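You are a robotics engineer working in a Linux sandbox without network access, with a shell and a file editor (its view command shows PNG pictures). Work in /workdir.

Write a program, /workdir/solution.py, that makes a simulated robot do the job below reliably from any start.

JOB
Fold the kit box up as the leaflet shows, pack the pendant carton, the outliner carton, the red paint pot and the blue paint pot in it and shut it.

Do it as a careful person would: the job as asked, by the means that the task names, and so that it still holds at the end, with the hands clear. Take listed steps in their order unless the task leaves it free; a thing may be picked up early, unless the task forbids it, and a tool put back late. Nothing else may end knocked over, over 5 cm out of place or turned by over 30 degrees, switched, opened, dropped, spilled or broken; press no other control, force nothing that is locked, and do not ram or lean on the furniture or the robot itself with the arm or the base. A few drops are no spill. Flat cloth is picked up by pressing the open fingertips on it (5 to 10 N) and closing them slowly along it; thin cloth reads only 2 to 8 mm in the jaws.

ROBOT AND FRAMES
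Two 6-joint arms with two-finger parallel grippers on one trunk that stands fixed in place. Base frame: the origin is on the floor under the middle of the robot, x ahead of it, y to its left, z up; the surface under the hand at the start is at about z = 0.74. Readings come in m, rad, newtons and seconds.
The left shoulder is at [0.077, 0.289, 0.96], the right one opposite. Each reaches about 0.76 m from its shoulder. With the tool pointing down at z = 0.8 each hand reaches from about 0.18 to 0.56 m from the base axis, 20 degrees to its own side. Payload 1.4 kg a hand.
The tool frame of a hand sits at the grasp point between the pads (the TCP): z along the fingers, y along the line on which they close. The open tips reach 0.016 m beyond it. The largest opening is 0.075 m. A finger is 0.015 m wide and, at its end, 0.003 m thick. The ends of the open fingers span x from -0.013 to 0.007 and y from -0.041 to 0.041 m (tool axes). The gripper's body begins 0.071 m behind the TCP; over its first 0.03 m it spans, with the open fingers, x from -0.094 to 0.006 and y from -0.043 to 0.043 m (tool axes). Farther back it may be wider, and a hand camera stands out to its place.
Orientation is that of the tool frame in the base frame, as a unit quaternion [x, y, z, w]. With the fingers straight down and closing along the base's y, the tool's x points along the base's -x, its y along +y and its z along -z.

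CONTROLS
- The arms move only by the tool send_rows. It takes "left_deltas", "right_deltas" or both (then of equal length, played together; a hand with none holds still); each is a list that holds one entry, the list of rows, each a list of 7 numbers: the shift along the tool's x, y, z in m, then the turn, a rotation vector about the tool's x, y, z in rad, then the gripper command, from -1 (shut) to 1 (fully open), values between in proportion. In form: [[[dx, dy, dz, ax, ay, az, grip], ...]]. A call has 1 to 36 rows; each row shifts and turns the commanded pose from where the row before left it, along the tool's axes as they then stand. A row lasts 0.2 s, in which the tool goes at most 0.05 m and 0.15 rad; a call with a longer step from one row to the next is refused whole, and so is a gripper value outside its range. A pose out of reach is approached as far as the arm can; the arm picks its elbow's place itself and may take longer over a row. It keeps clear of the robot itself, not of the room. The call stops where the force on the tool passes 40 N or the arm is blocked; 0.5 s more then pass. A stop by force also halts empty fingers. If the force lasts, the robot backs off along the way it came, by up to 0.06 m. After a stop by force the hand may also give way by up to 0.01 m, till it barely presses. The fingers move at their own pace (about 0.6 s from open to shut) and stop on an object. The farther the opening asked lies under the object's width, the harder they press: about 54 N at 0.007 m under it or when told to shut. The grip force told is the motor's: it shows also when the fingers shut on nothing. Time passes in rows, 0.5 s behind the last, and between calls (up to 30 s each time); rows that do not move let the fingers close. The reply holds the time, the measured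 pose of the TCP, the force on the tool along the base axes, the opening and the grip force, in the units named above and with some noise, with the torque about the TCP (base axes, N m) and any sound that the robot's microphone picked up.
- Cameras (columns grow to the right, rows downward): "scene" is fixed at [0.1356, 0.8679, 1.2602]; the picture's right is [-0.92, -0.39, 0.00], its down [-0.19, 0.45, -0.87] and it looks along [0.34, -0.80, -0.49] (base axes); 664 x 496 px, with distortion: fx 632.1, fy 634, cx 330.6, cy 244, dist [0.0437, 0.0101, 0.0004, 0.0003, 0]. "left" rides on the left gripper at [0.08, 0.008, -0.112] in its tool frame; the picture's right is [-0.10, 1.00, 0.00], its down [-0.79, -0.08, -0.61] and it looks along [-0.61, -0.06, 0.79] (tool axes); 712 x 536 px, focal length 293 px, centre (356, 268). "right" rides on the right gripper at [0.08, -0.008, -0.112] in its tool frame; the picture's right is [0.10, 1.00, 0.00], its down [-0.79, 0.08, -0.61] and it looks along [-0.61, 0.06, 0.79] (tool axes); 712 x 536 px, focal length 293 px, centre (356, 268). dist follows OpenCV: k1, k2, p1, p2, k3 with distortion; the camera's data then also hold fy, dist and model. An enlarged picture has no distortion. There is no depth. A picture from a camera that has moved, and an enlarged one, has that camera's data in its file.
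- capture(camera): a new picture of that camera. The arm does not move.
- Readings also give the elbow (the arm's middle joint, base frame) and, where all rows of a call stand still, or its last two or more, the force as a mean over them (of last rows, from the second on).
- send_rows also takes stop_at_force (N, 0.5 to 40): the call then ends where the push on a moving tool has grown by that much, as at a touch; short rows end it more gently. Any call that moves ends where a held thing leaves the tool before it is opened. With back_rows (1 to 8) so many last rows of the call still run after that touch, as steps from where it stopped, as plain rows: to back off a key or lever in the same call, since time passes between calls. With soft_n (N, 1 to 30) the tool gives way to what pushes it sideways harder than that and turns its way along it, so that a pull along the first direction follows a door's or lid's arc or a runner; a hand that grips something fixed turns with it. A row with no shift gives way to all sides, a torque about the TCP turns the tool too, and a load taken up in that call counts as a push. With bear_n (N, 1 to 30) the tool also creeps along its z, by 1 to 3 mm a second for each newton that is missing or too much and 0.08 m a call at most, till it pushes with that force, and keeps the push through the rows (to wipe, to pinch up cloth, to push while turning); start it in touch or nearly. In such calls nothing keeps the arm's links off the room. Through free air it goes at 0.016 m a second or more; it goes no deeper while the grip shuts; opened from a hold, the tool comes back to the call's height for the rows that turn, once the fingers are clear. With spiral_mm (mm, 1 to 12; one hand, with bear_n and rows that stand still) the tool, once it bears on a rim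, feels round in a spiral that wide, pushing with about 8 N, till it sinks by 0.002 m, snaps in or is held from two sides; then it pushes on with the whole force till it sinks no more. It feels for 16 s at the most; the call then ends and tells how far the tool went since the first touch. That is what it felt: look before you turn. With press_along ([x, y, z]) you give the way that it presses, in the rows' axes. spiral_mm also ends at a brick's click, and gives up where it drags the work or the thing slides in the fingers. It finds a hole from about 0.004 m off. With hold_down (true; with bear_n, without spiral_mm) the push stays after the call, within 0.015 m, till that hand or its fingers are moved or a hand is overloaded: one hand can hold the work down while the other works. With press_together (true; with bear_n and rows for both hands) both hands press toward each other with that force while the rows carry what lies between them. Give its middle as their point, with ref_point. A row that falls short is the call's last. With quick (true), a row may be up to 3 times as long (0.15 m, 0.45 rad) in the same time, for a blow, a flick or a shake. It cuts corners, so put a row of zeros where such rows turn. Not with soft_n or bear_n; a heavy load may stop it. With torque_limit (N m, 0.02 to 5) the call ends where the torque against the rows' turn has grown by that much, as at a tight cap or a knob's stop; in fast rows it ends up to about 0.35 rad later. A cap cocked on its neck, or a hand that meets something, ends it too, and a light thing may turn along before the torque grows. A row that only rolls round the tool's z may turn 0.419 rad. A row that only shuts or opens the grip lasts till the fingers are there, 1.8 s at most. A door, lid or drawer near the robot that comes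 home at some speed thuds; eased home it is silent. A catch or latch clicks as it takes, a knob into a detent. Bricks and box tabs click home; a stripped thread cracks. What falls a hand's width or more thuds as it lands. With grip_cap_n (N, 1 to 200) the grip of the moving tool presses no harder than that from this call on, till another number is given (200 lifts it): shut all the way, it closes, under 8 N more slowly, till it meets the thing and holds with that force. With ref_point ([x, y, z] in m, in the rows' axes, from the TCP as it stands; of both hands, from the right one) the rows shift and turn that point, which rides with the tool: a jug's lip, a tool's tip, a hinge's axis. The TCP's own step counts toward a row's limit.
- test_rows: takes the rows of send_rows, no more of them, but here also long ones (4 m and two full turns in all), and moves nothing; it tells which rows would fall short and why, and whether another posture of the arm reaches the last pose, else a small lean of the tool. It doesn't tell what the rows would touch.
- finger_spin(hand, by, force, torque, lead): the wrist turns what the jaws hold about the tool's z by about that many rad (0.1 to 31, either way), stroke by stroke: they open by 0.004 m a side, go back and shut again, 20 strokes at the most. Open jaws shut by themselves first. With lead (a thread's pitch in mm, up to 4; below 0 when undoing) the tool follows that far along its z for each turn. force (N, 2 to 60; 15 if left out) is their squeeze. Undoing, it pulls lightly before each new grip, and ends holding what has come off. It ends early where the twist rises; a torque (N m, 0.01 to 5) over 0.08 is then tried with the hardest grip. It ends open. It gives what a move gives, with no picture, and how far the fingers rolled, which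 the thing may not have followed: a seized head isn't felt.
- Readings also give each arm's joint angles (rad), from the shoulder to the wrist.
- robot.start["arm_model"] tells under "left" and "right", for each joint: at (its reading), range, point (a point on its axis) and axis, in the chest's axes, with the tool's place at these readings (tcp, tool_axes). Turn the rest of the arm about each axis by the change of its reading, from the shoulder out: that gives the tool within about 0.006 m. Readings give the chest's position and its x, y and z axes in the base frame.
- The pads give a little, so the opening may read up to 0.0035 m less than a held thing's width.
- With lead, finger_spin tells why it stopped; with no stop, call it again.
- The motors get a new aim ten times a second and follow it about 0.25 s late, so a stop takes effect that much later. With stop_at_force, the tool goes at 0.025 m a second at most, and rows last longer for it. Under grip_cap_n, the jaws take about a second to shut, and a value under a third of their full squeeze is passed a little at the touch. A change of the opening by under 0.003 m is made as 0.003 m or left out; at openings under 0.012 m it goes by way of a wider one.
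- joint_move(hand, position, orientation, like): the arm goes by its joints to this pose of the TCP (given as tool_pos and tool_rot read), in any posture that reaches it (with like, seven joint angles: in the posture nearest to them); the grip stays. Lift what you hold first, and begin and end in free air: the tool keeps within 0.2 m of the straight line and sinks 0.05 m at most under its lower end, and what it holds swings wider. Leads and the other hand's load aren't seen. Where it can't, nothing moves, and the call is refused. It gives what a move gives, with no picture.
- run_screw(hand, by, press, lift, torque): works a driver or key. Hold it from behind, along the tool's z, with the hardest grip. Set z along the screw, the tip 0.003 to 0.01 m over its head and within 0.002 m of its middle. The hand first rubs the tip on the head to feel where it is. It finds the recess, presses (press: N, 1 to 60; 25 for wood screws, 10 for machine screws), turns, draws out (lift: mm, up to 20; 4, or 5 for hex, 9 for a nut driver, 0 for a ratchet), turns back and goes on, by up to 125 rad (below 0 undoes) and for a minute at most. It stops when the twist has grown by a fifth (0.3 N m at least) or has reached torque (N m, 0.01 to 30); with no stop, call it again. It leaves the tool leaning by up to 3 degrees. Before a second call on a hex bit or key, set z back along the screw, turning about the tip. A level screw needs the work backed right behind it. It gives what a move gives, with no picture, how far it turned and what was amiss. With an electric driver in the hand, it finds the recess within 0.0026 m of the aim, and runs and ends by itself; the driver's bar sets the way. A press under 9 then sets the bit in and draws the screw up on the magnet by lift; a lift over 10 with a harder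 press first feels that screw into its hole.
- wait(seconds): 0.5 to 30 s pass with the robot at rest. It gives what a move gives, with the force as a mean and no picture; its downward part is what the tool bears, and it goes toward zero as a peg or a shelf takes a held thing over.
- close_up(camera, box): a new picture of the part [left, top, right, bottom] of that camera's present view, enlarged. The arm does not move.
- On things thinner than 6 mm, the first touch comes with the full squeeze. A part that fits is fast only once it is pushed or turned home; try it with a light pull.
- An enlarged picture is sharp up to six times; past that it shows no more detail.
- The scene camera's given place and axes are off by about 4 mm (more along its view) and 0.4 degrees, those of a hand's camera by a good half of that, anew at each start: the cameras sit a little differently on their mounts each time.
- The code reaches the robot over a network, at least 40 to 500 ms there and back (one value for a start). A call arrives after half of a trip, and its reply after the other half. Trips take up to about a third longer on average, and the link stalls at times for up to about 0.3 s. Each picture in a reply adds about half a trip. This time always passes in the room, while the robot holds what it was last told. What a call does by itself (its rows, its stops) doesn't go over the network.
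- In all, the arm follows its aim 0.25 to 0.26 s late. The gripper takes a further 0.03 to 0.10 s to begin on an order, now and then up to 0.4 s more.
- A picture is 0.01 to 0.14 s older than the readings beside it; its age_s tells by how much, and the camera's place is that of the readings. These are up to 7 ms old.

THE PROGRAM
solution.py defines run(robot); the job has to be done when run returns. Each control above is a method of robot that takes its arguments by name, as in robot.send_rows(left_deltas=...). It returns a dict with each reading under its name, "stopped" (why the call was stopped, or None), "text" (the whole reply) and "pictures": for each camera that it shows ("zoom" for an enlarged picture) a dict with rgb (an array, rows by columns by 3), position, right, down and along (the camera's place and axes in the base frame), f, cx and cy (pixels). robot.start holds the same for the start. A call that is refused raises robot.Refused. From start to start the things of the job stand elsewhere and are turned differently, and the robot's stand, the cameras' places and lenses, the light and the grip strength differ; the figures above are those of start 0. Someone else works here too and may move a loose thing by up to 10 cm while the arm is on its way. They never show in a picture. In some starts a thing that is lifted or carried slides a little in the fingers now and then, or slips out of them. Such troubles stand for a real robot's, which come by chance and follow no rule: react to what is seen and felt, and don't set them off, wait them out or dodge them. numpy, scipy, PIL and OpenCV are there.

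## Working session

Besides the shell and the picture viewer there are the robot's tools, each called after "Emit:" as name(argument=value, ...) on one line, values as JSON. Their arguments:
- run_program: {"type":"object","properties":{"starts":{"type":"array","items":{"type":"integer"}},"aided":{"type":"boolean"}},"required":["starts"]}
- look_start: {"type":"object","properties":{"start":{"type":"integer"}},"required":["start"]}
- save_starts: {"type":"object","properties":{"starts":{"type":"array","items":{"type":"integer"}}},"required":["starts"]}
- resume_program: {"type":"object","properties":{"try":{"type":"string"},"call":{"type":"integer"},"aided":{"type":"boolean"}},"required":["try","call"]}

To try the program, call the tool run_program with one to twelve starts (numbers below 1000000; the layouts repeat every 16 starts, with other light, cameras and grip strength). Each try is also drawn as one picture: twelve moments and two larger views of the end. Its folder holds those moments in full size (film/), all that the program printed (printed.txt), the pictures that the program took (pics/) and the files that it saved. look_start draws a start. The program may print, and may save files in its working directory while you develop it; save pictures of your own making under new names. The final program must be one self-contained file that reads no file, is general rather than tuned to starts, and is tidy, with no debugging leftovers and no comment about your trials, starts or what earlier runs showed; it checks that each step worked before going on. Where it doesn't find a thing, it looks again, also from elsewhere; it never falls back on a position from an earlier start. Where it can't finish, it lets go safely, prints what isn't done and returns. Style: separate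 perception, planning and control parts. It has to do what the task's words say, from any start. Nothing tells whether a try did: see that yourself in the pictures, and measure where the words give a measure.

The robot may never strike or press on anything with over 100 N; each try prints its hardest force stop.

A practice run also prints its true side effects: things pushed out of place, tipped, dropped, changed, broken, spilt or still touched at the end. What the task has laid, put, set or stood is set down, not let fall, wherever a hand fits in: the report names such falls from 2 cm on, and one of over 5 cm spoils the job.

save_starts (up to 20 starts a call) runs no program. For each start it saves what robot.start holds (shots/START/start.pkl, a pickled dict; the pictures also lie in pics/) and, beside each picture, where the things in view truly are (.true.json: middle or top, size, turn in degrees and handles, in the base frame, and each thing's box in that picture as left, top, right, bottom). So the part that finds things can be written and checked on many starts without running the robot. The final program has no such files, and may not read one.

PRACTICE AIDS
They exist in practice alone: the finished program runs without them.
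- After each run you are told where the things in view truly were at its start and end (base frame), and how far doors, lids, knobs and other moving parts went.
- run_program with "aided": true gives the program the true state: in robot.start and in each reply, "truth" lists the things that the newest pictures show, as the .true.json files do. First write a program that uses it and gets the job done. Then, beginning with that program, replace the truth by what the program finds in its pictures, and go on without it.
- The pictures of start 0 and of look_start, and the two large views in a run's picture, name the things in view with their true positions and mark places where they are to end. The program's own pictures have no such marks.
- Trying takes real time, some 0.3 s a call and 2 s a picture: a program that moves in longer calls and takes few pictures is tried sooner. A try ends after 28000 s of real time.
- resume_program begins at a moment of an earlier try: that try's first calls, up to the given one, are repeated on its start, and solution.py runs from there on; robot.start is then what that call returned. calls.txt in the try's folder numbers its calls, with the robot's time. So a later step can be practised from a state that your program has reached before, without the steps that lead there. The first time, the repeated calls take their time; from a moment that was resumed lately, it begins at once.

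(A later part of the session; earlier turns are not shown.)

```bash
cd /workdir; sed -n 331,660p src/e_control.py
```

```text
            if attempt:
                box = locate_box(self.survey(), box) or box
            self.expect(box, 10, 5)
            target = np.mean([box.middle(name) for name in ("base", *loose, *loose)], 0)
            views = [self.best_view(target, wanted)]
            for _ in range(2):
                views.append(self.best_view(target, wanted, views))
                before = self.tracker.state, self.tracker.covariance
                if self.confirm(views, loose) >= 2:
                    return
                self.tracker.adopt(*before)
        raise Trouble("the box is not to be seen as it should be")


class Levering:
    """Folds a panel with one hand that is anchored on the parent panel. In each pass the jaws bite
    the panel's edge and the hand rolls; the crease keeps a part of that, and the next bite is deeper."""

    LEVEL = -4.5  # roll at which one finger stands on the card and the other bears on the table
    FIRST_ROLL = 30.0  # the first bite is too shallow for more
    BITE, SQUEEZE, INWARD = 12.0, 8.5, 0.08
    DWELL, LONG_DWELL = 7.0, 18.0

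    def __init__(self, rig, lever):
        self.rig, self.lever, self.hand = rig, lever, rig.hands[lever.hand]
        self.foot = None

    @property
    def angle(self):
        return self.rig.room.box.angles[self.lever.fold.name]

    def goal(self, roll, opening, grip=None, pressing=1.0):
        return Goal(self.foot, self.lever.turn(roll), self.lever.tip(opening), opening if grip is None else grip,
                    -pressing * self.lever.press * (Z + self.INWARD * self.lever.out), speed=8)

    def arrive(self):
        rig, lever = self.rig, self.lever
        rig.park(rig.other(self.hand))
        rig.travel(self.hand, Goal(lever.foot + STANDOFF * Z, lever.turn(0), lever.tip(MAX_OPENING), MAX_OPENING))
        rig.sight(self.hand, rig.room.box, lever.foot)

    def land(self, roll, inset):
        lever = self.lever
        foot = lever.fold.foot(self.rig.room.box, lever.place, inset)
        opening = min(lever.fold.span(self.angle, inset) + Fold.SLACK + 2, MAX_OPENING)
        self.hand.move(Goal(foot + STANDOFF * Z, lever.turn(0), lever.tip(opening), opening))
        self.foot = self.hand.touch_down(foot, lever.press)
        self.press(roll, opening)

    def press(self, roll, opening, grip=None, cap=None):
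        self.foot = vec(*self.foot[:2], self.hand.where(self.lever.tip(self.hand.opening))[2])
        self.hand.move(self.goal(roll, opening, grip), grip_cap=cap)

    def leave(self, opening):
        self.hand.move(self.goal(0, opening, pressing=0), Goal(self.foot + (STANDOFF + 25) * Z, speed=12))

    def skim(self, opening):
        """With both fingers down, rolls till the free one just clears the table. Gives that roll."""
        def height():
            anchor = self.lever.tip(opening)
            return self.hand.where(anchor * (1, -1, 1))[2] - self.hand.where(anchor)[2]

        down = height()
        for roll in np.arange(self.LEVEL + 0.5, 1, 0.6):
            self.press(roll, opening)
            if height() > down + 0.35:
                break
        return roll - np.degrees((height() - down - 0.2) / opening)

    def bite(self, roll, span, cap):
        """Closes the jaws slowly. True if they have met the edge."""
        steps = np.arange(self.hand.opening - 3.2, span - 12, -3.2)
        self.hand.move(*(self.goal(roll, max(grip, span), grip) for grip in steps), grip_cap=cap)
        return self.hand.squeeze > 2 and self.hand.opening > steps[-1] + 1

    def one_pass(self):
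        hand, fold, angle = self.hand, self.lever.fold, self.angle
        inset, flat = fold.inset(angle), angle < 8
        rolls = (7, min(self.FIRST_ROLL, self.lever.most)) if flat else np.linspace(0, self.lever.most, 4)[1:]
        self.land(self.LEVEL if flat else 0.0, inset)
        wide, cap = hand.opening, self.BITE if flat else self.SQUEEZE
        if self.bite(self.skim(wide) if flat else 0.0, fold.span(angle, inset) - 2, cap) or not flat:
            for roll in rolls:
                self.press(roll, hand.opening - 3, max(hand.opening - (17 if flat else 13), fold.narrowest(roll, inset) - 4), cap)
            hand.wait(self.DWELL)
            hand.move(self.goal(roll, hand.opening + 6), self.goal(roll * 0.6, wide), self.goal(0, wide))
            angle = max(angle, rest_angle(angle + roll))
        self.leave(wide)
        return angle

    def lift(self, wanted):
        """Passes till the panel rests at the wanted angle. Gives the angle."""
        rig, name = self.rig, self.lever.fold.name
        self.arrive()
        for _ in range(5):
            before = self.angle
            rig.expect(rig.room.box.folded({name: self.one_pass()}), 4, 1.5)
            if not rig.confirm([rig.view(self.hand)], [name]) or not before + 3 < self.angle < wanted:
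                break
        return self.angle

    def push_over(self):
        """Closes the jaws on a panel that is half up, till the free fingertip has pushed it far past square."""
        fold, most = self.lever.fold, self.lever.most
        inset, last = fold.far_inset, fold.last
        narrow = (CARD / 2 * (1 + cosd(last)) + inset * sind(last)) / sind(last - most) - fold.spare
        self.arrive()
        span = fold.span(self.angle, inset)
        self.land(2, inset)
        for share in np.linspace(0, 1, 6):
            self.press(2 + share * (most - 2), span - 3 + share * (narrow - span + 3), cap=self.SQUEEZE)
        self.hand.wait(self.LONG_DWELL)
        self.hand.move(self.goal(most * 0.7, narrow + 14), self.goal(most * 0.3, inset + 16), self.goal(2, inset + 28))
        self.leave(inset + 28)
        return rest_angle(last)


class Pushing:
    """One hand follows a path against the card's spring while the other keeps the blank in place."""

    MOST = 11.0

    def __init__(self, rig, plan):
        self.rig, self.plan, self.box = rig, plan, rig.room.box
        self.hand = rig.hands[plan.hand]
        self.holder = rig.other(self.hand)
        self.foot, self.shift = None, np.zeros(3)

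    def hold_down(self):
        rig, hold = self.rig, replace(self.plan.holder, grip=0.0)
        over = replace(hold, p=hold.p + STANDOFF * Z)
        rig.make_way(self.holder, swept_spheres(self.holder.arm, [over, hold]))
        rig.travel(self.holder, over)
        self.shift = rig.sight(self.holder, self.box, hold.p)
        self.holder.touch_down(hold.p + self.shift, HOLD)
        self.foot = self.holder.where() - self.shift

    def stop_with(self, path):
        """Sets the other hand's fingertips beside a wall, so that the box cannot slide that way."""
        self.rig.travel(self.holder, path[0])
        self.shift = self.rig.sight(self.holder, self.box, path[-1].p)
        self.holder.move(*(replace(goal, p=goal.p + self.shift, speed=8) for goal in path[1:]))
        self.holder.settle(path[-1].p + self.shift)
        self.foot = self.holder.where() - self.shift

    def approach(self):
        first, second = self.plan.path[:2]
        self.rig.travel(self.hand, replace(first, p=first.p + self.shift))
        self.shift = self.rig.sight(self.hand, self.box, second.p)
        self.foot = self.holder.where() - self.shift

    def slid(self):
        """How far the blank has moved, taking the other hand along."""
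        if self.foot is not None:
            self.shift = (self.holder.where() - self.foot) * (1, 1, 0)
        return self.shift

    def step(self, goal):
        pressing = goal.force.any()
        if pressing:
            self.hand.correct(self.MOST)
        else:
            self.hand.trim = self.hand.trim * 0.3
        self.hand.move(replace(goal, p=goal.p + self.slid(), speed=8 if pressing else 15))
        if goal.dwell:
            self.hand.wait(goal.dwell)

    def follow(self, goals):
        for goal in goals:
            self.step(goal)

    def let_go(self):
        self.foot = None
        self.rig.lift_off(self.holder)

    def run(self):
        self.hold_down()
        self.approach()
        self.follow(self.plan.path[1:])
        self.let_go()


class Latching(Pushing):
    """One hand rolls the inner wall over and pinches it; the other presses on the wall's top till the tabs click."""

    PINCHED = 13.0  # largest opening with front wall, ear and inner wall in the jaws
    TRIALS = (22, 8), (28, 8), (28, 30), (28, 6), (32, 30), (32, 6)  # force on the top, and squeeze

    def __init__(self, rig, plan):
        super().__init__(rig, plan.roll)
        self.press, self.clicks = plan.press, rig.link.clicks

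    @property
    def latched(self):
        return self.rig.link.clicks >= self.clicks + 2

    def squeeze(self, cap):
        """A hard pinch brings the tabs over their slots; a light one lets them slide down."""
        if self.hand.squeeze > cap + 6:
            self.hand.move(Goal(grip=self.hand.opening + 6), Goal())
        self.hand.move(Goal(grip=0), *[Goal()] * 5, grip_cap=cap)

    def pinch(self):
        for _ in range(3):
            self.hand.trim = self.hand.trim * 0.4
            self.hand.move(replace(self.plan.path[-1], p=self.plan.path[-1].p + self.slid()), *[Goal()] * 3, grip_cap=30)
        self.hand.trim = np.zeros(6)
        self.squeeze(8)
        return self.hand.opening < self.PINCHED

    def press_home(self):
        rig, presser = self.rig, self.holder
        rig.expect(self.box.folded(ROLLED).moved(*(self.box.origin + self.slid())[:2], self.box.yaw), 4, 2)
        self.let_go()
        rig.travel(presser, replace(self.press, p=self.press.p + self.shift + STANDOFF * Z, grip=0.0))
        rig.take_in(rig.view(presser))
        foot = presser.touch_down(rig.room.box.at(*self.box.local(self.press.p)), 6)
        for force, cap in self.TRIALS:
            if not self.latched:
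                presser.move(Goal(foot, force=-force * Z))
                self.squeeze(cap)
        presser.move(Goal(foot))

    def run(self):
        """Gives the angles that the creases should have afterward."""
        self.hold_down()
        self.approach()
        self.follow(self.plan.path[1:-1])
        pinched = self.pinch()
        if pinched and not self.latched:
            self.press_home()
        self.hand.move(Goal(grip=36 if self.latched else MAX_OPENING), *[Goal()] * 3, grip_cap=20)
        self.rig.lift_off(self.hand)
        self.let_go()
        return LATCHED if self.latched else {name: rest_angle(ROLLED[name]) for name in family("front")} if pinched else {}


def shut_lid(rig, plan):
    rear, fore = Pushing(rig, plan.over), Pushing(rig, plan.tuck)
    rig.park(rear.hand)
    rear.stop_with(plan.stop.path)
    rear.approach()
    rear.follow(plan.over.path[1:])
    fore.shift, rear.foot = rear.shift, None
    *folding, away = plan.tuck.path
    steps = len(plan.lower.path) - 1
    fore.follow(folding[:-steps])
    for lower, tuck in zip(plan.lower.path, folding[-steps:]):
        rear.step(lower)
        fore.shift = (rear.hand.where() - lower.p) * (1, 1, 0)
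        fore.step(tuck)
    rear.step(plan.lower.path[-1])
    fore.follow([away] + plan.press.path)
    fore.let_go()


def slide_box(rig, plan):
    """Takes the blank by a raised side and slides it to another place."""
    hand, path = rig.hands[plan.hand], plan.path
    rig.park(rig.other(hand))
    rig.travel(hand, path[0])
    shift = rig.sight(hand, rig.room.box, path[1].p)
    hand.move(*(replace(goal, p=goal.p + shift) for goal in path[1:4]), grip_cap=20)
    hand.move(*path[4:-2])
    hand.move(Goal(hand.where()), Goal(grip=path[-1].grip))
    hand.move(Goal(hand.where() + path[-1].p - path[-2].p))


class Carrying:
    """Takes an item and sets it down elsewhere."""

    SQUEEZE = 14.0

    def __init__(self, rig, plan):
        self.rig, self.plan, self.hand = rig, plan, rig.hands[plan.hand]
        self.above = HOVER + 25 * (plan.target.origin[2] > TABLE or plan.item.origin[2] > TABLE)

    def check_hold(self):
        if abs(self.hand.opening - self.plan.width) > 7:
            raise Trouble(f"the {self.plan.item.name} is not in the jaws")

    def look(self, item):
        measured = measure_item(self.rig.view(self.hand), item)
        if measured is None:
            raise Trouble(f"the {item.name} is not where it should be")
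        self.rig.room.items[item.name] = measured
        return measured

    def take(self):
        rig, plan, hand = self.rig, self.plan, self.hand
        rig.park(rig.other(hand))
        rig.travel(hand, plan.goal(plan.item, self.above, 16))
        item = self.look(plan.item)
        hand.move(plan.goal(item, 35))
        hand.lower_to(plan.goal(item).p, 25, 0)
        hand.move(Goal(grip=0), *[Goal()] * 4, grip_cap=self.SQUEEZE)
        self.check_hold()
        del rig.room.items[item.name]
        hand.move(plan.goal(item, self.above))
        self.check_hold()

    def bring(self):
        """Gives the place and turn that the tool needs for the item to stand on the target."""
        rig, plan, hand, target = self.rig, self.plan, self.hand, self.plan.target
        rig.travel(hand, replace(plan.goal(target, self.above), grip=0.0), 45.0)
        self.check_hold()
        held = replace(target, origin=hand.where() - plan.height * Z)
        if target.origin[2] > TABLE:
            target = replace(target, origin=target.origin + rig.sight(hand, rig.room.box, target.origin, [held.corners()]))
            held = replace(held, origin=hand.where() - plan.height * Z)
        seen = measure_item(rig.view(hand), held) or held
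        return target, plan.goal(replace(target, origin=target.origin + held.origin - seen.origin, yaw=2 * target.yaw - seen.yaw))

    def set_down(self, target, goal):
        hand = self.hand
        hand.move(replace(goal, p=goal.p + self.above * Z))
        hand.settle(goal.p)
        hand.lower_to(goal.p, 30, 5)
        self.check_hold()
        hand.move(Goal(grip=self.plan.width + 8), Goal(), Goal())
        hand.move(Goal(hand.aimed()[0] + (self.above + 5) * Z, speed=10))
        self.look(target)

    def run(self):
        self.take()
        self.set_down(*self.bring())
```

```bash
cd /workdir; cat src/f_job.py dev/aid.py
```

```text
# ======================================================================================
# The job
# ======================================================================================

FOLDING_PLACE, ROLLING_PLACE, SHUTTING_PLACE = (372, 40, 0), (372, 125, 14), (372, 15, 0)


@dataclass
class Step:
    """A fold: how it is planned and done, and how far it has come."""
    what: str
    place: tuple  # where the box lies best for it
    plan: callable  # of the room
    do: callable  # of the plan; gives the angles that creases should have afterward
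    creases: tuple  # those that may end at any angle
    wanted: float  # angle of the first of them that needs no further attempt
    least: float  # angle with which the job can still go on
    good: float = 0.45  # score of a plan that is good enough


class Job:
    def __init__(self, robot):
        self.rig = Rig(robot)
        self.room, self.arms = self.rig.room, self.rig.arms

    def take_stock(self):
        rig, room, views = self.rig, self.room, []
        for _ in range(2):
            views += rig.survey()
            if rig.find_box(views):
                room.table = find_table(views)
                room.leaflet = room.table and find_leaflet(views, room.table)
            if room.leaflet and all([rig.find_item(views, item.name) for item in ITEMS]):
                break
        else:
            raise Trouble("blank, table, leaflet and items were not all found")
        for hand in list(rig.hands.values())[::-1]:
            rig.calibrate(hand)

    # --- Making room

    def move_item(self, name, plan_of, done):
        """Carries an item as planned till it is where it should be."""
        for _ in range(5):
            if done(self.room.items[name]):
                return
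            plan = plan_of(self.room.items[name])
            if plan.score < -0.2:
                raise Trouble(f"no hand can move the {name}")
            try:
                Carrying(self.rig, plan).run()
            except Trouble as trouble:
                self.recover(trouble, 12)
                self.search(name)
        if not done(self.room.items[name]):
            raise Trouble(f"the {name} could not be put where it belongs")

    def search(self, name):
        rig = self.rig
        self.room.items.pop(name, None)
        views = rig.survey()
        if not rig.find_item(views, name):
            views.append(rig.best_view(self.room.box.at(0, 0, 0), Tracker.PLACE))
            if not rig.find_item(views, name):
                raise Trouble(f"the {name} is nowhere to be seen")

    def in_the_way(self, item, boxes, gap):
        return min(item.distance(box.cloud() * (1, 1, 0) + (TABLE + 10) * Z).min() for box in boxes) < gap

    def set_aside(self, item, boxes, gap):
        later = [next(stations(self.room, *place), self.room.box) for place in (FOLDING_PLACE, ROLLING_PLACE, SHUTTING_PLACE)]
        self.move_item(item.name, lambda item: plan_clearing(self.arms, self.room, item, boxes + later),
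                       lambda item: not self.in_the_way(item, boxes, gap))

    def move_box(self, target):
        for _ in range(6):
            if self.room.box.apart(target) < 14:
                return
            stage, _ = plan_stage(self.arms, replace(self.room, items={}), target)
            way = swept(self.room.box, stage)
            for item in list(self.room.items.values()):
                if item.origin[2] == TABLE and self.in_the_way(item, way[2:], 14):
                    self.set_aside(item, way, 14)
            stage, plan = plan_stage(self.arms, self.room, target)
            slide_box(self.rig, plan)
            self.rig.inspect(stage)

    def arrange(self, step):
        """A plan for a step, after the box and the items were moved if they had to be."""
        room = self.room
        bare = replace(room, items={name: item for name, item in room.items.items() if item.origin[2] > TABLE})
        best, target = step.plan(bare).score, None
        if best < step.good and max(room.box.angles["side+"], room.box.angles["side-"]) > 50:
            for station in itertools.islice(stations(room, *step.place), 40):
                score = step.plan(replace(bare, box=station)).score
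                if score > best + 0.05:
                    best, target = score, station
                if best >= step.good + 0.05:
                    break
        if target is not None:
            self.move_box(target)
        plan = step.plan(room)
        for gap in (30, 60, 90):
            for item in list(room.items.values()):
                if (item.origin[2] == TABLE and plan.score < step.good and self.in_the_way(item, [room.box], gap)
                        and step.plan(replace(room, items={})).score > plan.score + 0.1):
                    self.set_aside(item, [room.box], gap)
                    plan = step.plan(room)
        if plan.score < 0:
            raise Trouble("the hands cannot get at the box")
        return plan

    # --- Folding

    def recover(self, trouble, play=MAX_OPENING):
        print("Trying again:", trouble)
        self.room.caution += 6 * ("would meet" in str(trouble))
        self.rig.withdraw(play)

    def carry_out(self, step):
        self.room.caution = 0.0
        for _ in range(7):
            if self.room.box.angles[step.creases[0]] >= step.wanted:
                return
            try:
                expected = step.do(self.arrange(step))
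            except Trouble as trouble:
                self.recover(trouble)
                expected = {}
            self.rig.inspect(self.room.box.folded(expected), step.creases)
        if self.room.box.angles[step.creases[0]] < step.least:
            raise Trouble(f"{step.what} did not work")

    def levering(self, fold, place, wanted=None):
        """The steps that lift a panel off the table and, if an angle is wanted, push it far past square."""
        rig, name = self.rig, fold.name

        def plan_of(room):
            return plan_lever(self.arms, room, fold, rig.parked_spheres())

        steps = [Step(f"lifting the {name}", place, plan_of, lambda plan: {name: Levering(rig, plan).lift(37)}, (name,), 35, 30, 0.7)]
        if wanted:
            steps.append(Step(f"folding the {name}", place, plan_of, lambda plan: {name: Levering(rig, plan).push_over()},
                              (name,), wanted, wanted - 12, 0.7))
        return steps

    def pushing(self, what, place, plan_of, expected, wanted, least):
        def push(plan):
            Pushing(self.rig, plan).run()
            return expected

        return Step(what, place, lambda room: plan_of(self.arms, room), push, tuple(expected), wanted, least)

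    def folding_steps(self):
        sides = [self.levering(Fold(name, 53, (0, -25, 25, -50, 50), 14, 27, 135, 5), FOLDING_PLACE, 73) for name in ("side+", "side-")]
        steps = sum(sorted(sides, key=lambda steps: -steps[0].plan(replace(self.room, items={})).score), [])
        steps += self.levering(Fold("inner", 49.7, (0, -12, 12), 4, 18, 95), FOLDING_PLACE)
        for name in ("back ear+", "back ear-", "front ear+", "front ear-"):
            steps.append(self.pushing(f"folding the {name}", FOLDING_PLACE, partial(plan_ear, name=name), {name: 90}, 86 if name[0] == "b" else 80, 70))
        steps.append(self.pushing("raising the front wall", ROLLING_PLACE, plan_raise, {"front": 44, "inner": 52}, 33, 25))
        steps.append(Step("latching the front wall", ROLLING_PLACE, lambda room: plan_latch(self.arms, room),
                          lambda plan: Latching(self.rig, plan).run(), ("front",), 84, 84))
        for name in ("wing+", "wing-"):
            steps += self.levering(Fold(name, 45, (230, 215, 245), 20, 34, 156, 7), SHUTTING_PLACE, 86)
        steps += self.levering(Fold("flap", 43, (0, -15, 15), 20, 30, 113, 0), SHUTTING_PLACE, 60)
        steps.append(self.pushing("raising the lid", SHUTTING_PLACE, plan_lift_lid, {"back": 40, "lid": 0}, 30, 25))
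        return steps

    def shutting_step(self):
        def shut(plan):
            shut_lid(self.rig, plan)
            return dict.fromkeys(LID_PARTS, 90)

        return Step("shutting the lid", SHUTTING_PLACE, lambda room: plan_shut(self.arms, room), shut, ("lid", "back"), 85, 83)

    # --- Packing

    def pack(self, name):
        def inside(item):
            return np.abs(self.room.box.local(item.corners())[:, :2]).max() < 66

        def plan_of(item):
            plan = plan_packing(self.arms, self.room, item)
            return plan if plan.score > 0 else plan_clearing(self.arms, self.room, item, [self.room.box])

        self.move_item(name, plan_of, inside)

    def tasks(self):
        """What is to be done, in order: pairs of words and an action."""
        tasks = [(step.what, partial(self.carry_out, step)) for step in self.folding_steps()]
        tasks.append(("placing the box", partial(self.arrange, self.shutting_step())))
        tasks += [(f"packing the {item.name}", partial(self.pack, item.name)) for item in ITEMS]
        return tasks + [("shutting the lid", partial(self.carry_out, self.shutting_step()))]


def run(robot):
    job, left = Job(robot), ["everything"]
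    try:
        job.take_stock()
        tasks = job.tasks()
        for number, (_, action) in enumerate(tasks):
            left = [what for what, _ in tasks[number:]]
            action()
        print("The box is folded, packed and shut.")
    except Trouble as trouble:
        print(f"Stopped: {trouble}. Not done: {', '.join(left)}.")
    try:
        job.rig.withdraw()
        for hand in job.rig.hands.values():
            job.rig.park(hand)
    except Trouble as trouble:
        print(f"The hands could not be parked: {trouble}.")


# ---- development harness ----
import pickle,time,traceback
np.set_printoptions(precision=1,suppress=True,linewidth=200)
NAMES={'right side':'side+','left side':'side-','right front ear':'front ear+','left front ear':'front ear-','right back ear':'back ear+','left back ear':'back ear-','front wall':'front','wall top':'top','inner wall':'inner','back wall':'back','lid':'lid','right lid wing':'wing+','left lid wing':'wing-','lid flap':'flap'}
SHORT=lambda n:''.join(w[0] for w in n.rstrip('+-').split())+n[-1] if n[-1] in '+-' else n
_print=print
def print(*a,**k):
    if SIM: return _print(*a,**k)
    with open('log.txt','a') as f: _print(*a,file=f)
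KEEP=True;VERB=set();WATCH=[];UNTIL=None;SIM=False;NOW=['']
I=lambda v:np.round(v).astype(int)
class Spy:
    "counts calls, keeps truth, pictures and the state for resuming"
    def __init__(s,robot,start=None):
        s.r=robot;s.start=start or robot.start;s.Refused=getattr(robot,'Refused',RuntimeError);s.n=0;s.time=0;s.things={};s.ang={};s.shots=[];s.marks={};s.rig=None;s.eat(robot.start);s.log=[];s.k=0
    def eat(s,r):
        s.fresh={}
        for t in r.get('truth',[]):
            s.things[t['name']]=t
            if 'now' in t: s.fresh[NAMES[t['name'][8:]]]=t['now']
        s.ang.update(s.fresh)
    def __getattr__(s,k):
        def f(**kw):
            r=getattr(s.r,k)(**kw);s.n+=1;s.time=r.get('time_s',0) or s.time
            if r.get('heard'): print('SOUND',s.n,r['heard'])
            if r.get('stopped'): print('STOP',s.n,r['stopped'][:90])
            if k in('capture','close_up'):
                s.eat(r);pic=dict(list(r['pictures'].values())[0]);pic['rgb']=cv2.imencode('.png',pic['rgb'])[1] if KEEP and k=='capture' and pic['rgb'] is not None else None
                s.shots.append(dict(n=s.n,cam=kw['camera'],pic=pic,truth=r.get('truth'),ang=dict(s.ang),fresh=dict(s.fresh),q={h:x.q for h,x in s.rig.hands.items()},ws={h:x.opening for h,x in s.rig.hands.items()},step=NOW[0]))
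            return r
        return f
    def box(s):
        t=s.things['kit box'];return Box(turn(Z,t['yaw']),vec(t['centre'][0]*1e3,t['centre'][1]*1e3,740),{**dict.fromkeys(PANELS,0.),**s.ang})
    def mark(s,name):
        g=s.rig;s.marks[name]=dict(n=s.n,task=name,order=s.order,ang=dict(s.ang),things=dict(s.things),room=pickle.dumps(plain(g.room)),tracker=(g.tracker.state,g.tracker.covariance),clicks=g.link.clicks,readings={k:v for k,v in g.link.readings.items() if k[:4] in('left','righ')},hands={h:{k:v for k,v in vars(x).items() if k not in('link','arm')} for h,x in g.hands.items()})
    def save(s): pickle.dump(dict(shots=s.shots,marks=s.marks,log=s.log,start={**s.start,'pictures':{c:{k:v for k,v in p.items() if k!='rgb'} for c,p in s.start['pictures'].items()}}),open('data.pkl','wb'))
def plain(o):
    if hasattr(o,'__dataclass_fields__'): return ('@',type(o).__name__,{k:plain(v) for k,v in vars(o).items()})
    if isinstance(o,dict): return {k:plain(v) for k,v in o.items()}
    return o
def unplain(o):
    if isinstance(o,tuple) and len(o)==3 and isinstance(o[0],str) and o[0]=='@': return globals()[o[1]](**{k:unplain(v) for k,v in o[2].items()})
    if isinstance(o,dict): return {k:unplain(v) for k,v in o.items()}
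    return o
def restore(job,S):
    rig=job.rig;SPY.n=S['n'];SPY.ang=S['ang'];SPY.things=S['things'];vars(rig.room).update(vars(unplain(pickle.loads(S['room']))));rig.tracker.adopt(*S['tracker']);rig.link.clicks=S['clicks']
    for h,d in S['hands'].items(): vars(rig.hands[h]).update(d)
def run(robot):
    global SPY
    S=globals().get('STATE');SPY=Spy(robot,S and S['start']);job=Job(SPY);SPY.rig=job.rig;t0=time.time()
    try:
        if S: restore(job,S);job.rig.link.readings.update(S['readings']);job.rig.link.readings.update(robot.start)
        else: job.take_stock();print('table',I(job.room.table.origin[:2]),job.room.table.yaw,*[n[:3]+str(I(i.origin[:2])) for n,i in job.room.items.items()])
        tasks=job.tasks();SPY.order=[w for w,_ in tasks]
        if S: tasks.sort(key=lambda t:S['order'].index(t[0]) if t[0] in S['order'] else SPY.order.index(t[0]));tasks=tasks[[w for w,_ in tasks].index(S['task']):];SPY.order=S['order']
        for what,action in tasks:
            SPY.mark(what);NOW[0]=what;print(f'== {what} (call {SPY.n}, t {SPY.time:.0f}, real {time.time()-t0:.0f})')
            if UNTIL and UNTIL in what: break
            action()
        else: print('DONE')
    except Trouble as e: print('TROUBLE',e)
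    except Exception: print(traceback.format_exc())
    try:
        job.rig.withdraw()
        for h in job.rig.hands.values(): job.rig.park(h)
    except Exception as e: print('parking',e)
    print('end call',SPY.n,'t %.0f'%SPY.time)
    if not SIM: SPY.save()
def zoom(P,half=130):
    cam=SPY.start['pictures']['scene'];d=np.array(P)/1e3-cam['position'];z=d@np.array(cam['along'])
    u=cam['f']*(d@np.array(cam['right']))/z+cam['cx'];v=cam['f']*(d@np.array(cam['down']))/z+cam['cy'];r=half/1e3*cam['f']/z
    u=np.clip(u,r,664-r);v=np.clip(v,r*.75,496-r*.75)
    SPY.close_up(camera='scene',box=[float(x) for x in(u-r,v-r*.747,u+r,v+r*.747)])
def hook(owner,name,before=None,after=None):
    g=globals();orig=g[name] if owner is None else getattr(owner,name)
    def f(*a,**k):
        if before: before(*a,**k)
        r=orig(*a,**k)
        if after: after(r,*a,**k)
        return r
    g.__setitem__(name,f) if owner is None else setattr(owner,name,f)
def desc(R):
    z=-R[:,2];L=exp_rot(np.cross(Z,z)/max(np.linalg.norm(np.cross(Z,z)),1e-9)*np.arccos(np.clip(z[2],-1,1)));Y0=L.T@R@DOWN.T
    return '(%.0f %.0f,%.0f)'%(np.degrees(np.arctan2(Y0[1,0],Y0[0,0])),*np.degrees(np.arcsin(z[:2])))
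verb=lambda:any(v in NOW[0] for v in VERB)
def angles(B,names): return ' '.join(f"{SHORT(n)}={B.angles[n]:.0f}"+(f"/{SPY.fresh[n]:.0f}" if n in SPY.fresh else f"/({SPY.ang[n]:.0f})" if n in SPY.ang else '') for n in names)
SHARES=[]
def _see0(T,view,radius=24): SPY.shots[-1].setdefault('see',[]).append(dict(before=(T.state,T.covariance),radius=radius)) if SPY.shots else 0
def _scan(T,views,loose): SPY.shots[-1].setdefault('scan',[]).append(dict(before=(T.state,T.covariance),n=len(views),loose=loose)) if SPY.shots else 0
hook(Tracker,'scan',_scan)
def _see1(r,T,view,*a,**k): SHARES.append('-' if r is None else '%.0f'%(r*100))
hook(Tracker,'see',_see0,_see1)
def _insp(r,rig,box,creases=()):
    B=rig.room.box;e=B.origin[:2]-SPY.box().origin[:2] if 'kit box' in SPY.things and SPY.fresh else ''
    print('  box',I(B.origin[:2]),I(B.yaw),I(e) if len(e) else '',angles(B,[n for n in CREASES if n in creases or abs(B.angles[n]-SPY.fresh.get(n,B.angles[n]))>5]),'|',*SHARES[-14:]);SHARES.clear()
hook(Rig,'inspect',None,_insp)
hook(Rig,'sight',None,lambda r,*a,**k:SHARES.append(SHARES.pop()+'[%.0f]'%np.linalg.norm(r)) if SHARES else 0)
def _lev(lv,*a): l=lv.lever;print('  lever',l.hand,I(lv.rig.room.box.local(l.foot)[:2]),l.side,l.lean,l.most,'%.2f'%l.score)
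hook(Levering,'arrive',_lev)
TR=[]
def _land(lv,roll,inset): n=lv.lever.fold.name;TR[:]=['    %s i%.0f:'%(angles(lv.rig.room.box,[n]).split('=')[1],inset)]
hook(Levering,'land',_land)
hook(Levering,'press',None,lambda r,lv,*a,**k:TR.append('%.0f/%.0f/%.0f'%(lv.hand.opening,lv.hand.squeeze,np.linalg.norm(lv.hand.link.readings[lv.hand.name+'_contact_force']))))
hook(Levering,'leave',lambda *a:print(*TR))
hook(Rig,'withdraw',lambda *a:print('    withdraw',*TR) if TR else 0);hook(Levering,'leave',None,lambda *a:TR.clear())
def true_tool(rig,h,names=()):
    "tool pose in the box frame, from a picture"
    T=rig.tracker;keep=T.state,T.covariance;v=rig.view(h);B=T.box().folded({n:SPY.fresh[n] for n in names if n in SPY.fresh});T.expect(B,5,2)
    T.reset(T.ERRORS[h.name][Arm.LOCAL],GIVE*-h.arm.torques(h.q,h.force,h.tip),.02);st,_,met=T.fit(v,T.state,(24,16,10,6,4,3));p,R=h.arm.true_pose(v.q,st[T.ERRORS[h.name]]);B=T.box(st);T.adopt(*keep)
    return B.local(p),B.R.T@R,B,met.mean() if len(met) else 0
def _press(r,lv,roll,*a,**k):
    if not verb(): return
    h=lv.hand;l=lv.lever;names=[n for n in CREASES if n in NOW[0]];p,R,B,m=true_tool(lv.rig,h,names);w=h.opening;out=lv.rig.room.box.R.T@l.out
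    a,b=p+R@l.tip(w),p+R@(l.tip(w)*(1,-1,1));f=lv.rig.room.box.local(l.fold.foot(lv.rig.room.box,l.place,0));Rr=h.arm.true_pose(h.q-GIVE*h.arm.torques(h.q,h.force,h.tip))[1]
    print(f'    r{roll:.0f} read {np.degrees(np.arcsin(-l.side*Rr[2,1])):.1f} true {np.degrees(np.arcsin(-l.side*R[2,1])):.1f} w{w:.1f} f{h.squeeze:.1f} anchor out {(a-f)@out:.1f} z {a[2]:.1f} free out {(b-f)@out:.1f} z {b[2]:.1f} slid {(B.origin-lv.rig.room.box.origin)@l.out:.0f} F',I(h.link.readings[h.name+'_contact_force']),'%.0f%%'%(100*m),*['%.0f'%SPY.fresh.get(n,-99) for n in names])
hook(Levering,'press',None,_press)
def _push(pu,*a): p=pu.plan;print('  push',p.hand,'%.2f'%p.score,desc(p.path[1].R),desc(p.path[len(p.path)//2].R),*(['hold',I(pu.box.local(p.holder.p)[:2]),desc(p.holder.R)] if p.holder else []))
hook(Pushing,'hold_down',_push);hook(Pushing,'stop_with',_push)
def _step(r,pu,goal):
    if not verb(): return
    h=pu.hand;B=pu.box;zoom(h.where()-10*Z,120);W=WATCH or [n for n in CREASES if SPY.fresh.get(n,0)>3]
    print('   ',I(B.local(goal.p)),'e',I(B.local(h.where())-B.local(goal.p+pu.shift)),'F',I(h.pushing()@B.R),'sl',I((pu.slid()@B.R)[:2]),I(B.local(SPY.box().origin)[:2]),' '.join(f"{SHORT(n)}={SPY.fresh[n]:.0f}" for n in W if n in SPY.fresh))
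hook(Pushing,'step',None,_step)
hook(None,'slide_box',lambda rig,p:print('  slide',p.hand,'%.2f'%p.score,I(rig.room.box.local(p.path[1].p)),'by',I(p.path[-2].p-p.path[1].p)[:2]))
def _car(c): p=c.plan;print('  carry',p.item.name[:4],p.hand,'%.2f'%p.score,I(p.item.origin[:2]),desc(p.goal(p.item).R),'->',I(p.target.origin),desc(p.goal(p.target).R))
hook(Carrying,'run',_car)
def _item(r,view,item,*a):
    t=SPY.things.get(item.name);print('    seen',r and (I(r.origin-item.origin)[:2],I(r.yaw-item.yaw)),'w%.1f'%view.opening,*(['true',I(np.array(t['centre'])*1e3-item.origin-item.size[2]/2*Z),t['tilt']] if t else []))
hook(None,'measure_item',None,_item)
def _sq(r,la,cap):
    if not verb(): return
    h,o=la.hand,la.holder;B=la.box;zoom(B.at(0,-78,40),110);F=lambda x:I(-np.array(x.link.readings[x.name+'_contact_force'])@B.R)
    print('    cap',cap,'w%.1f S%.0f'%(h.opening,h.squeeze),'pin',I(B.local(h.where())),F(h),'oth',np.round(B.local(o.where()),1),I(o.force[2]),I(o.pushing()@B.R),F(o),'lag',I(np.linalg.norm(o.arm.pose(o.command)[0]-o.arm.pose(o.q)[0])),'box',I(B.local(SPY.box().origin)[:2]),' '.join(f"{SHORT(n)}={SPY.fresh[n]:.0f}" for n in('front','top','inner','side+','side-') if n in SPY.fresh))
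hook(Latching,'squeeze',None,_sq)
hook(Latching,'press_home',lambda la:print('    press',desc(la.press.R)))
```

```bash
cd /workdir; for s in 2 1; do echo "#### $s"; grep -v "^    \[" runs/054_start$s/log.txt | cut -c1-150; done
```

```text
#### 2
table [ 190 -575] 0 pen[ 515 -252] out[ 422 -321] red[ 302 -243] blu[ 242 -399]
== lifting the side+ (call 31, t 66, real 38)
  lever left [56 25] -1 12 36 0.95
    -0/-0 i14: 74/0/25 74/0/21 66/12/23 62/8/22
    11/19 i15: 74/0/21 60/12/21 56/8/21 52/7/22
    30/33 i21: 73/0/25 56/9/22 46/3/21 34/0/22
  box [354  24] 7 [3 2] s+=57/56 | - 98 98 98 97 97 97 98 95[1] 98 98 98 97 100
== folding the side+ (call 85, t 207, real 118)
  lever left [50  0] -1 10 36 1.08
    57/56 i27: 64/0/22 55/0/21 45/0/22 36/0/20 29/0/22 23/1/23 18/6/24
  box [353  25] 7 [3 3] s+=83/82 | 98[1] 99 97
== lifting the side- (call 109, t 271, real 153)
  slide left 1.00 [80 45 32] by [24  6]
  box [374  37] 0 [5 0]  | 99[1] 96 97
  lever left [-56  50] 1 -8 36 0.93
    1/0 i14: 74/0/21 74/0/25 74/0/24 64/14/24 59/7/25
    19/16 i17: 74/1/16 63/10/24 59/8/25 55/7/24
    33/33 i23: 75/0/17 58/6/23 45/1/23 34/0/25
  box [374  39] 0 [6 1] s-=62/61 | 98[1] 98 99 96 99 99
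== folding the side- (call 170, t 448, real 253)
  lever left [-49   0] 1 0 36 1.13
    61/61 i27: 63/0/23 50/0/23 44/0/25 35/0/23 28/0/26 22/1/26 17/6/26
  box [366  49] 0 [-2 11] s-=88/82 | 97[1] 91 93
== lifting the inner (call 192, t 506, real 283)
  lever right [ -12 -130] 1 12 36 1.00
    0/-0 i4: 64/0/21 64/0/23 54/13/24 53/8/26
    11/11 i18: 75/0/16 62/10/24 59/9/25 55/7/25
    27/25 i18: 72/0/16 57/7/25 53/6/25 46/8/25
  box [372  39] 0 [5 3] inner=40/40 | 99[7] 98 93 92 98 96
== folding the back ear+ (call 240, t 647, real 355)
  slide left 1.00 [80 45 32] by [-11  17]
  box [372  39] 12 [5 3]  | 99[1] 99 98
  push left 0.60 (60 10,10) (75 -0,-0) hold [ -35 -108] (0 -0,-18)
  box [370  40] 11 [4 4] be+=90/86 | 98[2] 98[2] 96 98
== folding the back ear- (call 282, t 756, real 413)
  push left 0.72 (-90 -10,-0) (-120 19,29) hold [  0 -70] (0 -0,-0)
Trying again: the left arm did not get through: row 5 (row 5: the arm would meet the robot's body; short by 0.016 m and 0.0 rad)
  box [372  39] 12 [6 3] be-=-0/-0 | 99[1] 91[3] 95 97
  push left 0.73 (-90 -10,-0) (-120 19,29) hold [  0 -70] (0 -0,-0)
Trying again: the left arm did not get through: row 5 (row 5: the arm would meet the robot's body; short by 0.015 m and 0.0 rad)
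  box [372  39] 11 [6 3] be-=-0/-0 | 99[1] 94[2] 95 98
  push left 0.48 (-90 -0,-0) (-120 19,29) hold [-35 -40] (0 -0,-18)
  box [369  39] 12 [3 4] be-=94/89 | 97[0] 96[2] 89 97
== folding the front ear+ (call 349, t 898, real 503)
  push right 0.62 (-45 -0,-0) (-60 -0,-0) hold [  0 108] (0 -0,18)
  box [371  39] 12 [5 3] fe+=88/89 | 96[3] 100[3] 97 96
== folding the front ear- (call 384, t 986, real 550)
  push right 0.77 (-75 -10,-10) (-60 -0,-0) hold [35 40] (-60 -0,18)
  box [369  37] 12 [4 1] fe-=114/94 | 97[2] 96[1] 96 86
== raising the front wall (call 422, t 1083, real 597)
  push right 0.50 (2 -29,-31) (14 -36,-1) hold [ 0 25] (-120 17,34)
  box [371  39] 12 [6 3] front=40/41 inner=47/44 be+=91/86 fe-=113/94 | 78[0] 97[2] 97 96
== latching the front wall (call 454, t 1157, real 636)
  push right 0.94 (8 -18,-23) (8 -18,-23) hold [  0 108] (30 -0,-0)
    cap 8 w10.3 S8 pin [-41 -78  23] [ 1  1 -5] oth [  0.4 104.5   3.7] -26 [  0   0 -26] [ -1   0 -21] lag 49 box [-7 -1] front=90 top=55 inner=121 s
    press (70 5,-5)
    cap 8 w9.2 S7 pin [-42 -77  22] [ 0  0 -4] oth [ 57.8 -73.6  58.3] -22 [  0   1 -21] [  1   0 -19] lag 88 box [-6  0] front=90 top=64 inner=116 s+
SOUND 502 click, click
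    cap 8 w9.5 S8 pin [-42 -77  20] [ 2  1 -4] oth [ 56.8 -72.2  55.2] -28 [  0   1 -28] [  4  -2 -24] lag 110 box [-6  0] front=90 top=80 inner=100 s
  box [372  41] 12 [6 2] front=89/90 | 96[2] 92[1] 87 95 92
== lifting the wing+ (call 512, t 1246, real 694)
  lever left [ 45 215] -1 12 30 0.74
    -0/0 i20: 74/0/26 74/0/21 53/0/20 35/0/19
    13/0 i23: 73/0/17 52/0/21 37/0/22 25/0/22
  box [374  41] 11 [6 2] w+=0/0 | 98[1] 97 97 88 88
  lever left [ 45 215] -1 12 30 0.72
    0/0 i20: 74/0/26 74/0/20 59/0/22 41/0/19
    14/0 i23: 74/0/18 54/0/22 40/0/22 28/0/22
  box [376  42] 10 [5 2] w+=0/0 | 98[2] 97 97 86 89
  slide left 1.00 [77  0 32] by [ -4 -25]
  box [371  16] 12 [6 1]  | 96[2] 93 98
  lever left [ 45 215] -1 12 36 0.88
    0/0 i20: 74/0/26 74/0/20 46/0/21 28/0/19
    10/1 i23: 74/0/21 44/0/19 32/0/20 19/0/22
  box [369  16] 12 [5 2] w+=1/2 | 98[2] 97 99 88 90
  lever left [ 45 215] -1 12 36 0.90
    1/2 i20: 74/0/26 74/0/21 49/0/21 31/0/20
    12/3 i23: 74/0/21 47/0/21 35/0/19 23/0/23
  box [373  17] 12 [6 2] be+=91/85 w+=2/2 | 96[2] 97 96 88 95
  lever left [ 45 215] -1 12 36 0.84
    2/2 i20: 74/0/26 74/0/20 48/0/21 29/0/19
    13/3 i23: 74/0/18 43/0/19 31/0/18 19/0/23
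  box [374  17] 11 [5 2] be+=92/85 w+=2/2 | 99[2] 99 99 89 92
  lever left [ 45 215] -1 12 36 0.81
    2/2 i20: 74/0/26 74/0/20 52/0/21 34/0/20
    15/3 i24: 74/0/17 54/0/20 39/0/20 27/0/26
  box [377  18] 11 [5 1] be+=93/85 w+=2/3 | 98[2] 96 98 97 88
  lever left [ 45 215] -1 12 30 0.79
    2/3 i20: 74/0/27 74/0/20 48/0/20 29/0/19
    14/3 i23: 74/0/17 54/0/22 42/0/21 31/0/22
  box [379  19] 10 [5 2] be+=93/85 w+=2/2 | 97[2] 99 98 93 99
TROUBLE lifting the wing+ did not work
end call 767 t 1950
#### 1
table [ 240 -525] 0 pen[ 311 -240] out[ 488 -318] red[ 314 -369] blu[ 596 -255]
== lifting the side- (call 31, t 70, real 41)
  lever left [-56  50] 1 12 25 0.50
    0/-0 i14: 74/0/22 74/0/26 68/11/26 64/9/27
    17/17 i16: 74/0/20 66/13/26 62/11/24 58/9/26
    27/26 i20: 73/1/19 64/9/25 61/6/26 56/7/25
    37/36 i24: 73/0/20 42/0/26 30/0/25 19/6/25
  box [441 -20] 3 [-1  2] s-=80/79 | 100 99 96 92 98 93 96 98[1] 99 99 98 96 83 89
== folding the side- (call 95, t 264, real 145)
== lifting the side+ (call 95, t 264, real 145)
  slide left 1.00 [-81   0  32] by [-67  81]
  box [370  35] -12 [1 0]  | 93[1] 95 94
  lever right [ 56 -50] 1 0 36 1.06
    -0/0 i14: 74/0/26 74/0/21 63/7/22 60/8/19
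    20/18 i17: 74/0/20 59/7/20 54/9/21 50/7/21
    32/31 i22: 74/0/19 58/6/22 51/3/20 39/0/21
  box [368  38] -12 [-2  1] s+=54/53 | 100[2] 97 96 99 97 100
== folding the side+ (call 159, t 449, real 255)
  lever right [ 50 -50] 1 0 36 1.10
    55/53 i27: 67/0/21 54/0/21 48/0/22 39/0/21 32/0/22 23/0/23 16/6/22
  box [367  39] -12 [-3  2] s+=81/81 | 98[0] 94 99
== lifting the inner (call 179, t 505, real 287)
  slide left 1.00 [-82   0  32] by [  3 -16]
  box [374  35] 0 [ 1 -1]  | 94[1] 97 98
  lever right [ -12 -130] 1 12 36 1.00
    0/-0 i4: 64/0/21 64/0/25 64/0/25 53/11/26 52/14/27
    11/12 i18: 75/0/17 65/12/26 61/9/26 57/6/26
    29/28 i18: 70/0/19 54/10/26 40/0/25 36/0/27
  box [374  35] 0 [1 2] inner=48/47 | 96[1] 96 99 98 95 97
== folding the back ear+ (call 240, t 697, real 388)
  push left 0.60 (45 10,-0) (75 -0,-0) hold [   0 -108] (-30 -0,-0)
  box [372  35] -1 [-1  2] be+=92/88 | 98[1] 100[1] 96 96
== folding the back ear- (call 271, t 776, real 427)
  push left 0.85 (75 -20,-0) (75 -0,-0) hold [  0 -40] (30 -0,-18)
  box [372  33] 0 [-1  0] be-=94/93 | 95[0] 96[1] 96 97
== folding the front ear+ (call 299, t 853, real 470)
  push right 0.70 (-30 -0,-0) (-60 -0,-0) hold [-35 108] (60 -0,-0)
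  box [371  31] 0 [-1 -2] fe+=88/87 | 95[1] 100[2] 97 98
== folding the front ear- (call 333, t 946, real 524)
  push right 0.65 (105 -10,-10) (30 -0,-0) hold [  0 108] (30 -0,-0)
STOP 344 stopped in row 4 (right hand): the force on the tool passed its limit at 46 N (the reading
Trying again: the right arm did not get through: stopped in row 4 (right hand): the force on the tool passed its limit at 46 N (the readings are from 
  box [373  34] 0 [1 1] fe-=-1/-1 | 93[2] 99[3] 97 97
  push right 0.71 (105 -10,-10) (75 -0,-30) hold [  0 108] (30 -0,18)
  box [420  49] 11 [-4 -3] fe-=2/1 | 97[1] 98[1] 99 90
  push right 0.85 (-60 -30,-0) (-60 -0,-0) hold [35 40] (-60 -0,18)
  box [464  78] 23 [ 0 -2] fe-=94/2 | 99[2] 90[5] 3 97 86 95 95
== raising the front wall (call 428, t 1198, real 634)
  push right 0.61 (13 -22,-37) (25 -35,-7) hold [30 25] (-60 -0,35)
  box [457  91] 21 [0 1] front=1/(0) inner=47/49 fe-=94/1 | 87[1] 98[1] 97 82
  push right 0.64 (13 -16,-36) (23 -29,-4) hold [30 25] (-60 -0,35)
Trying again: the right arm did not get through: row 3 (row 3: the arm would meet the other arm; short by 0.004 m and 0.017 rad)
TROUBLE the robot refused joint_move: it found no way there; nothing moved
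parking the robot refused joint_move: it found no way there; nothing moved
end call 483 t 1322
```

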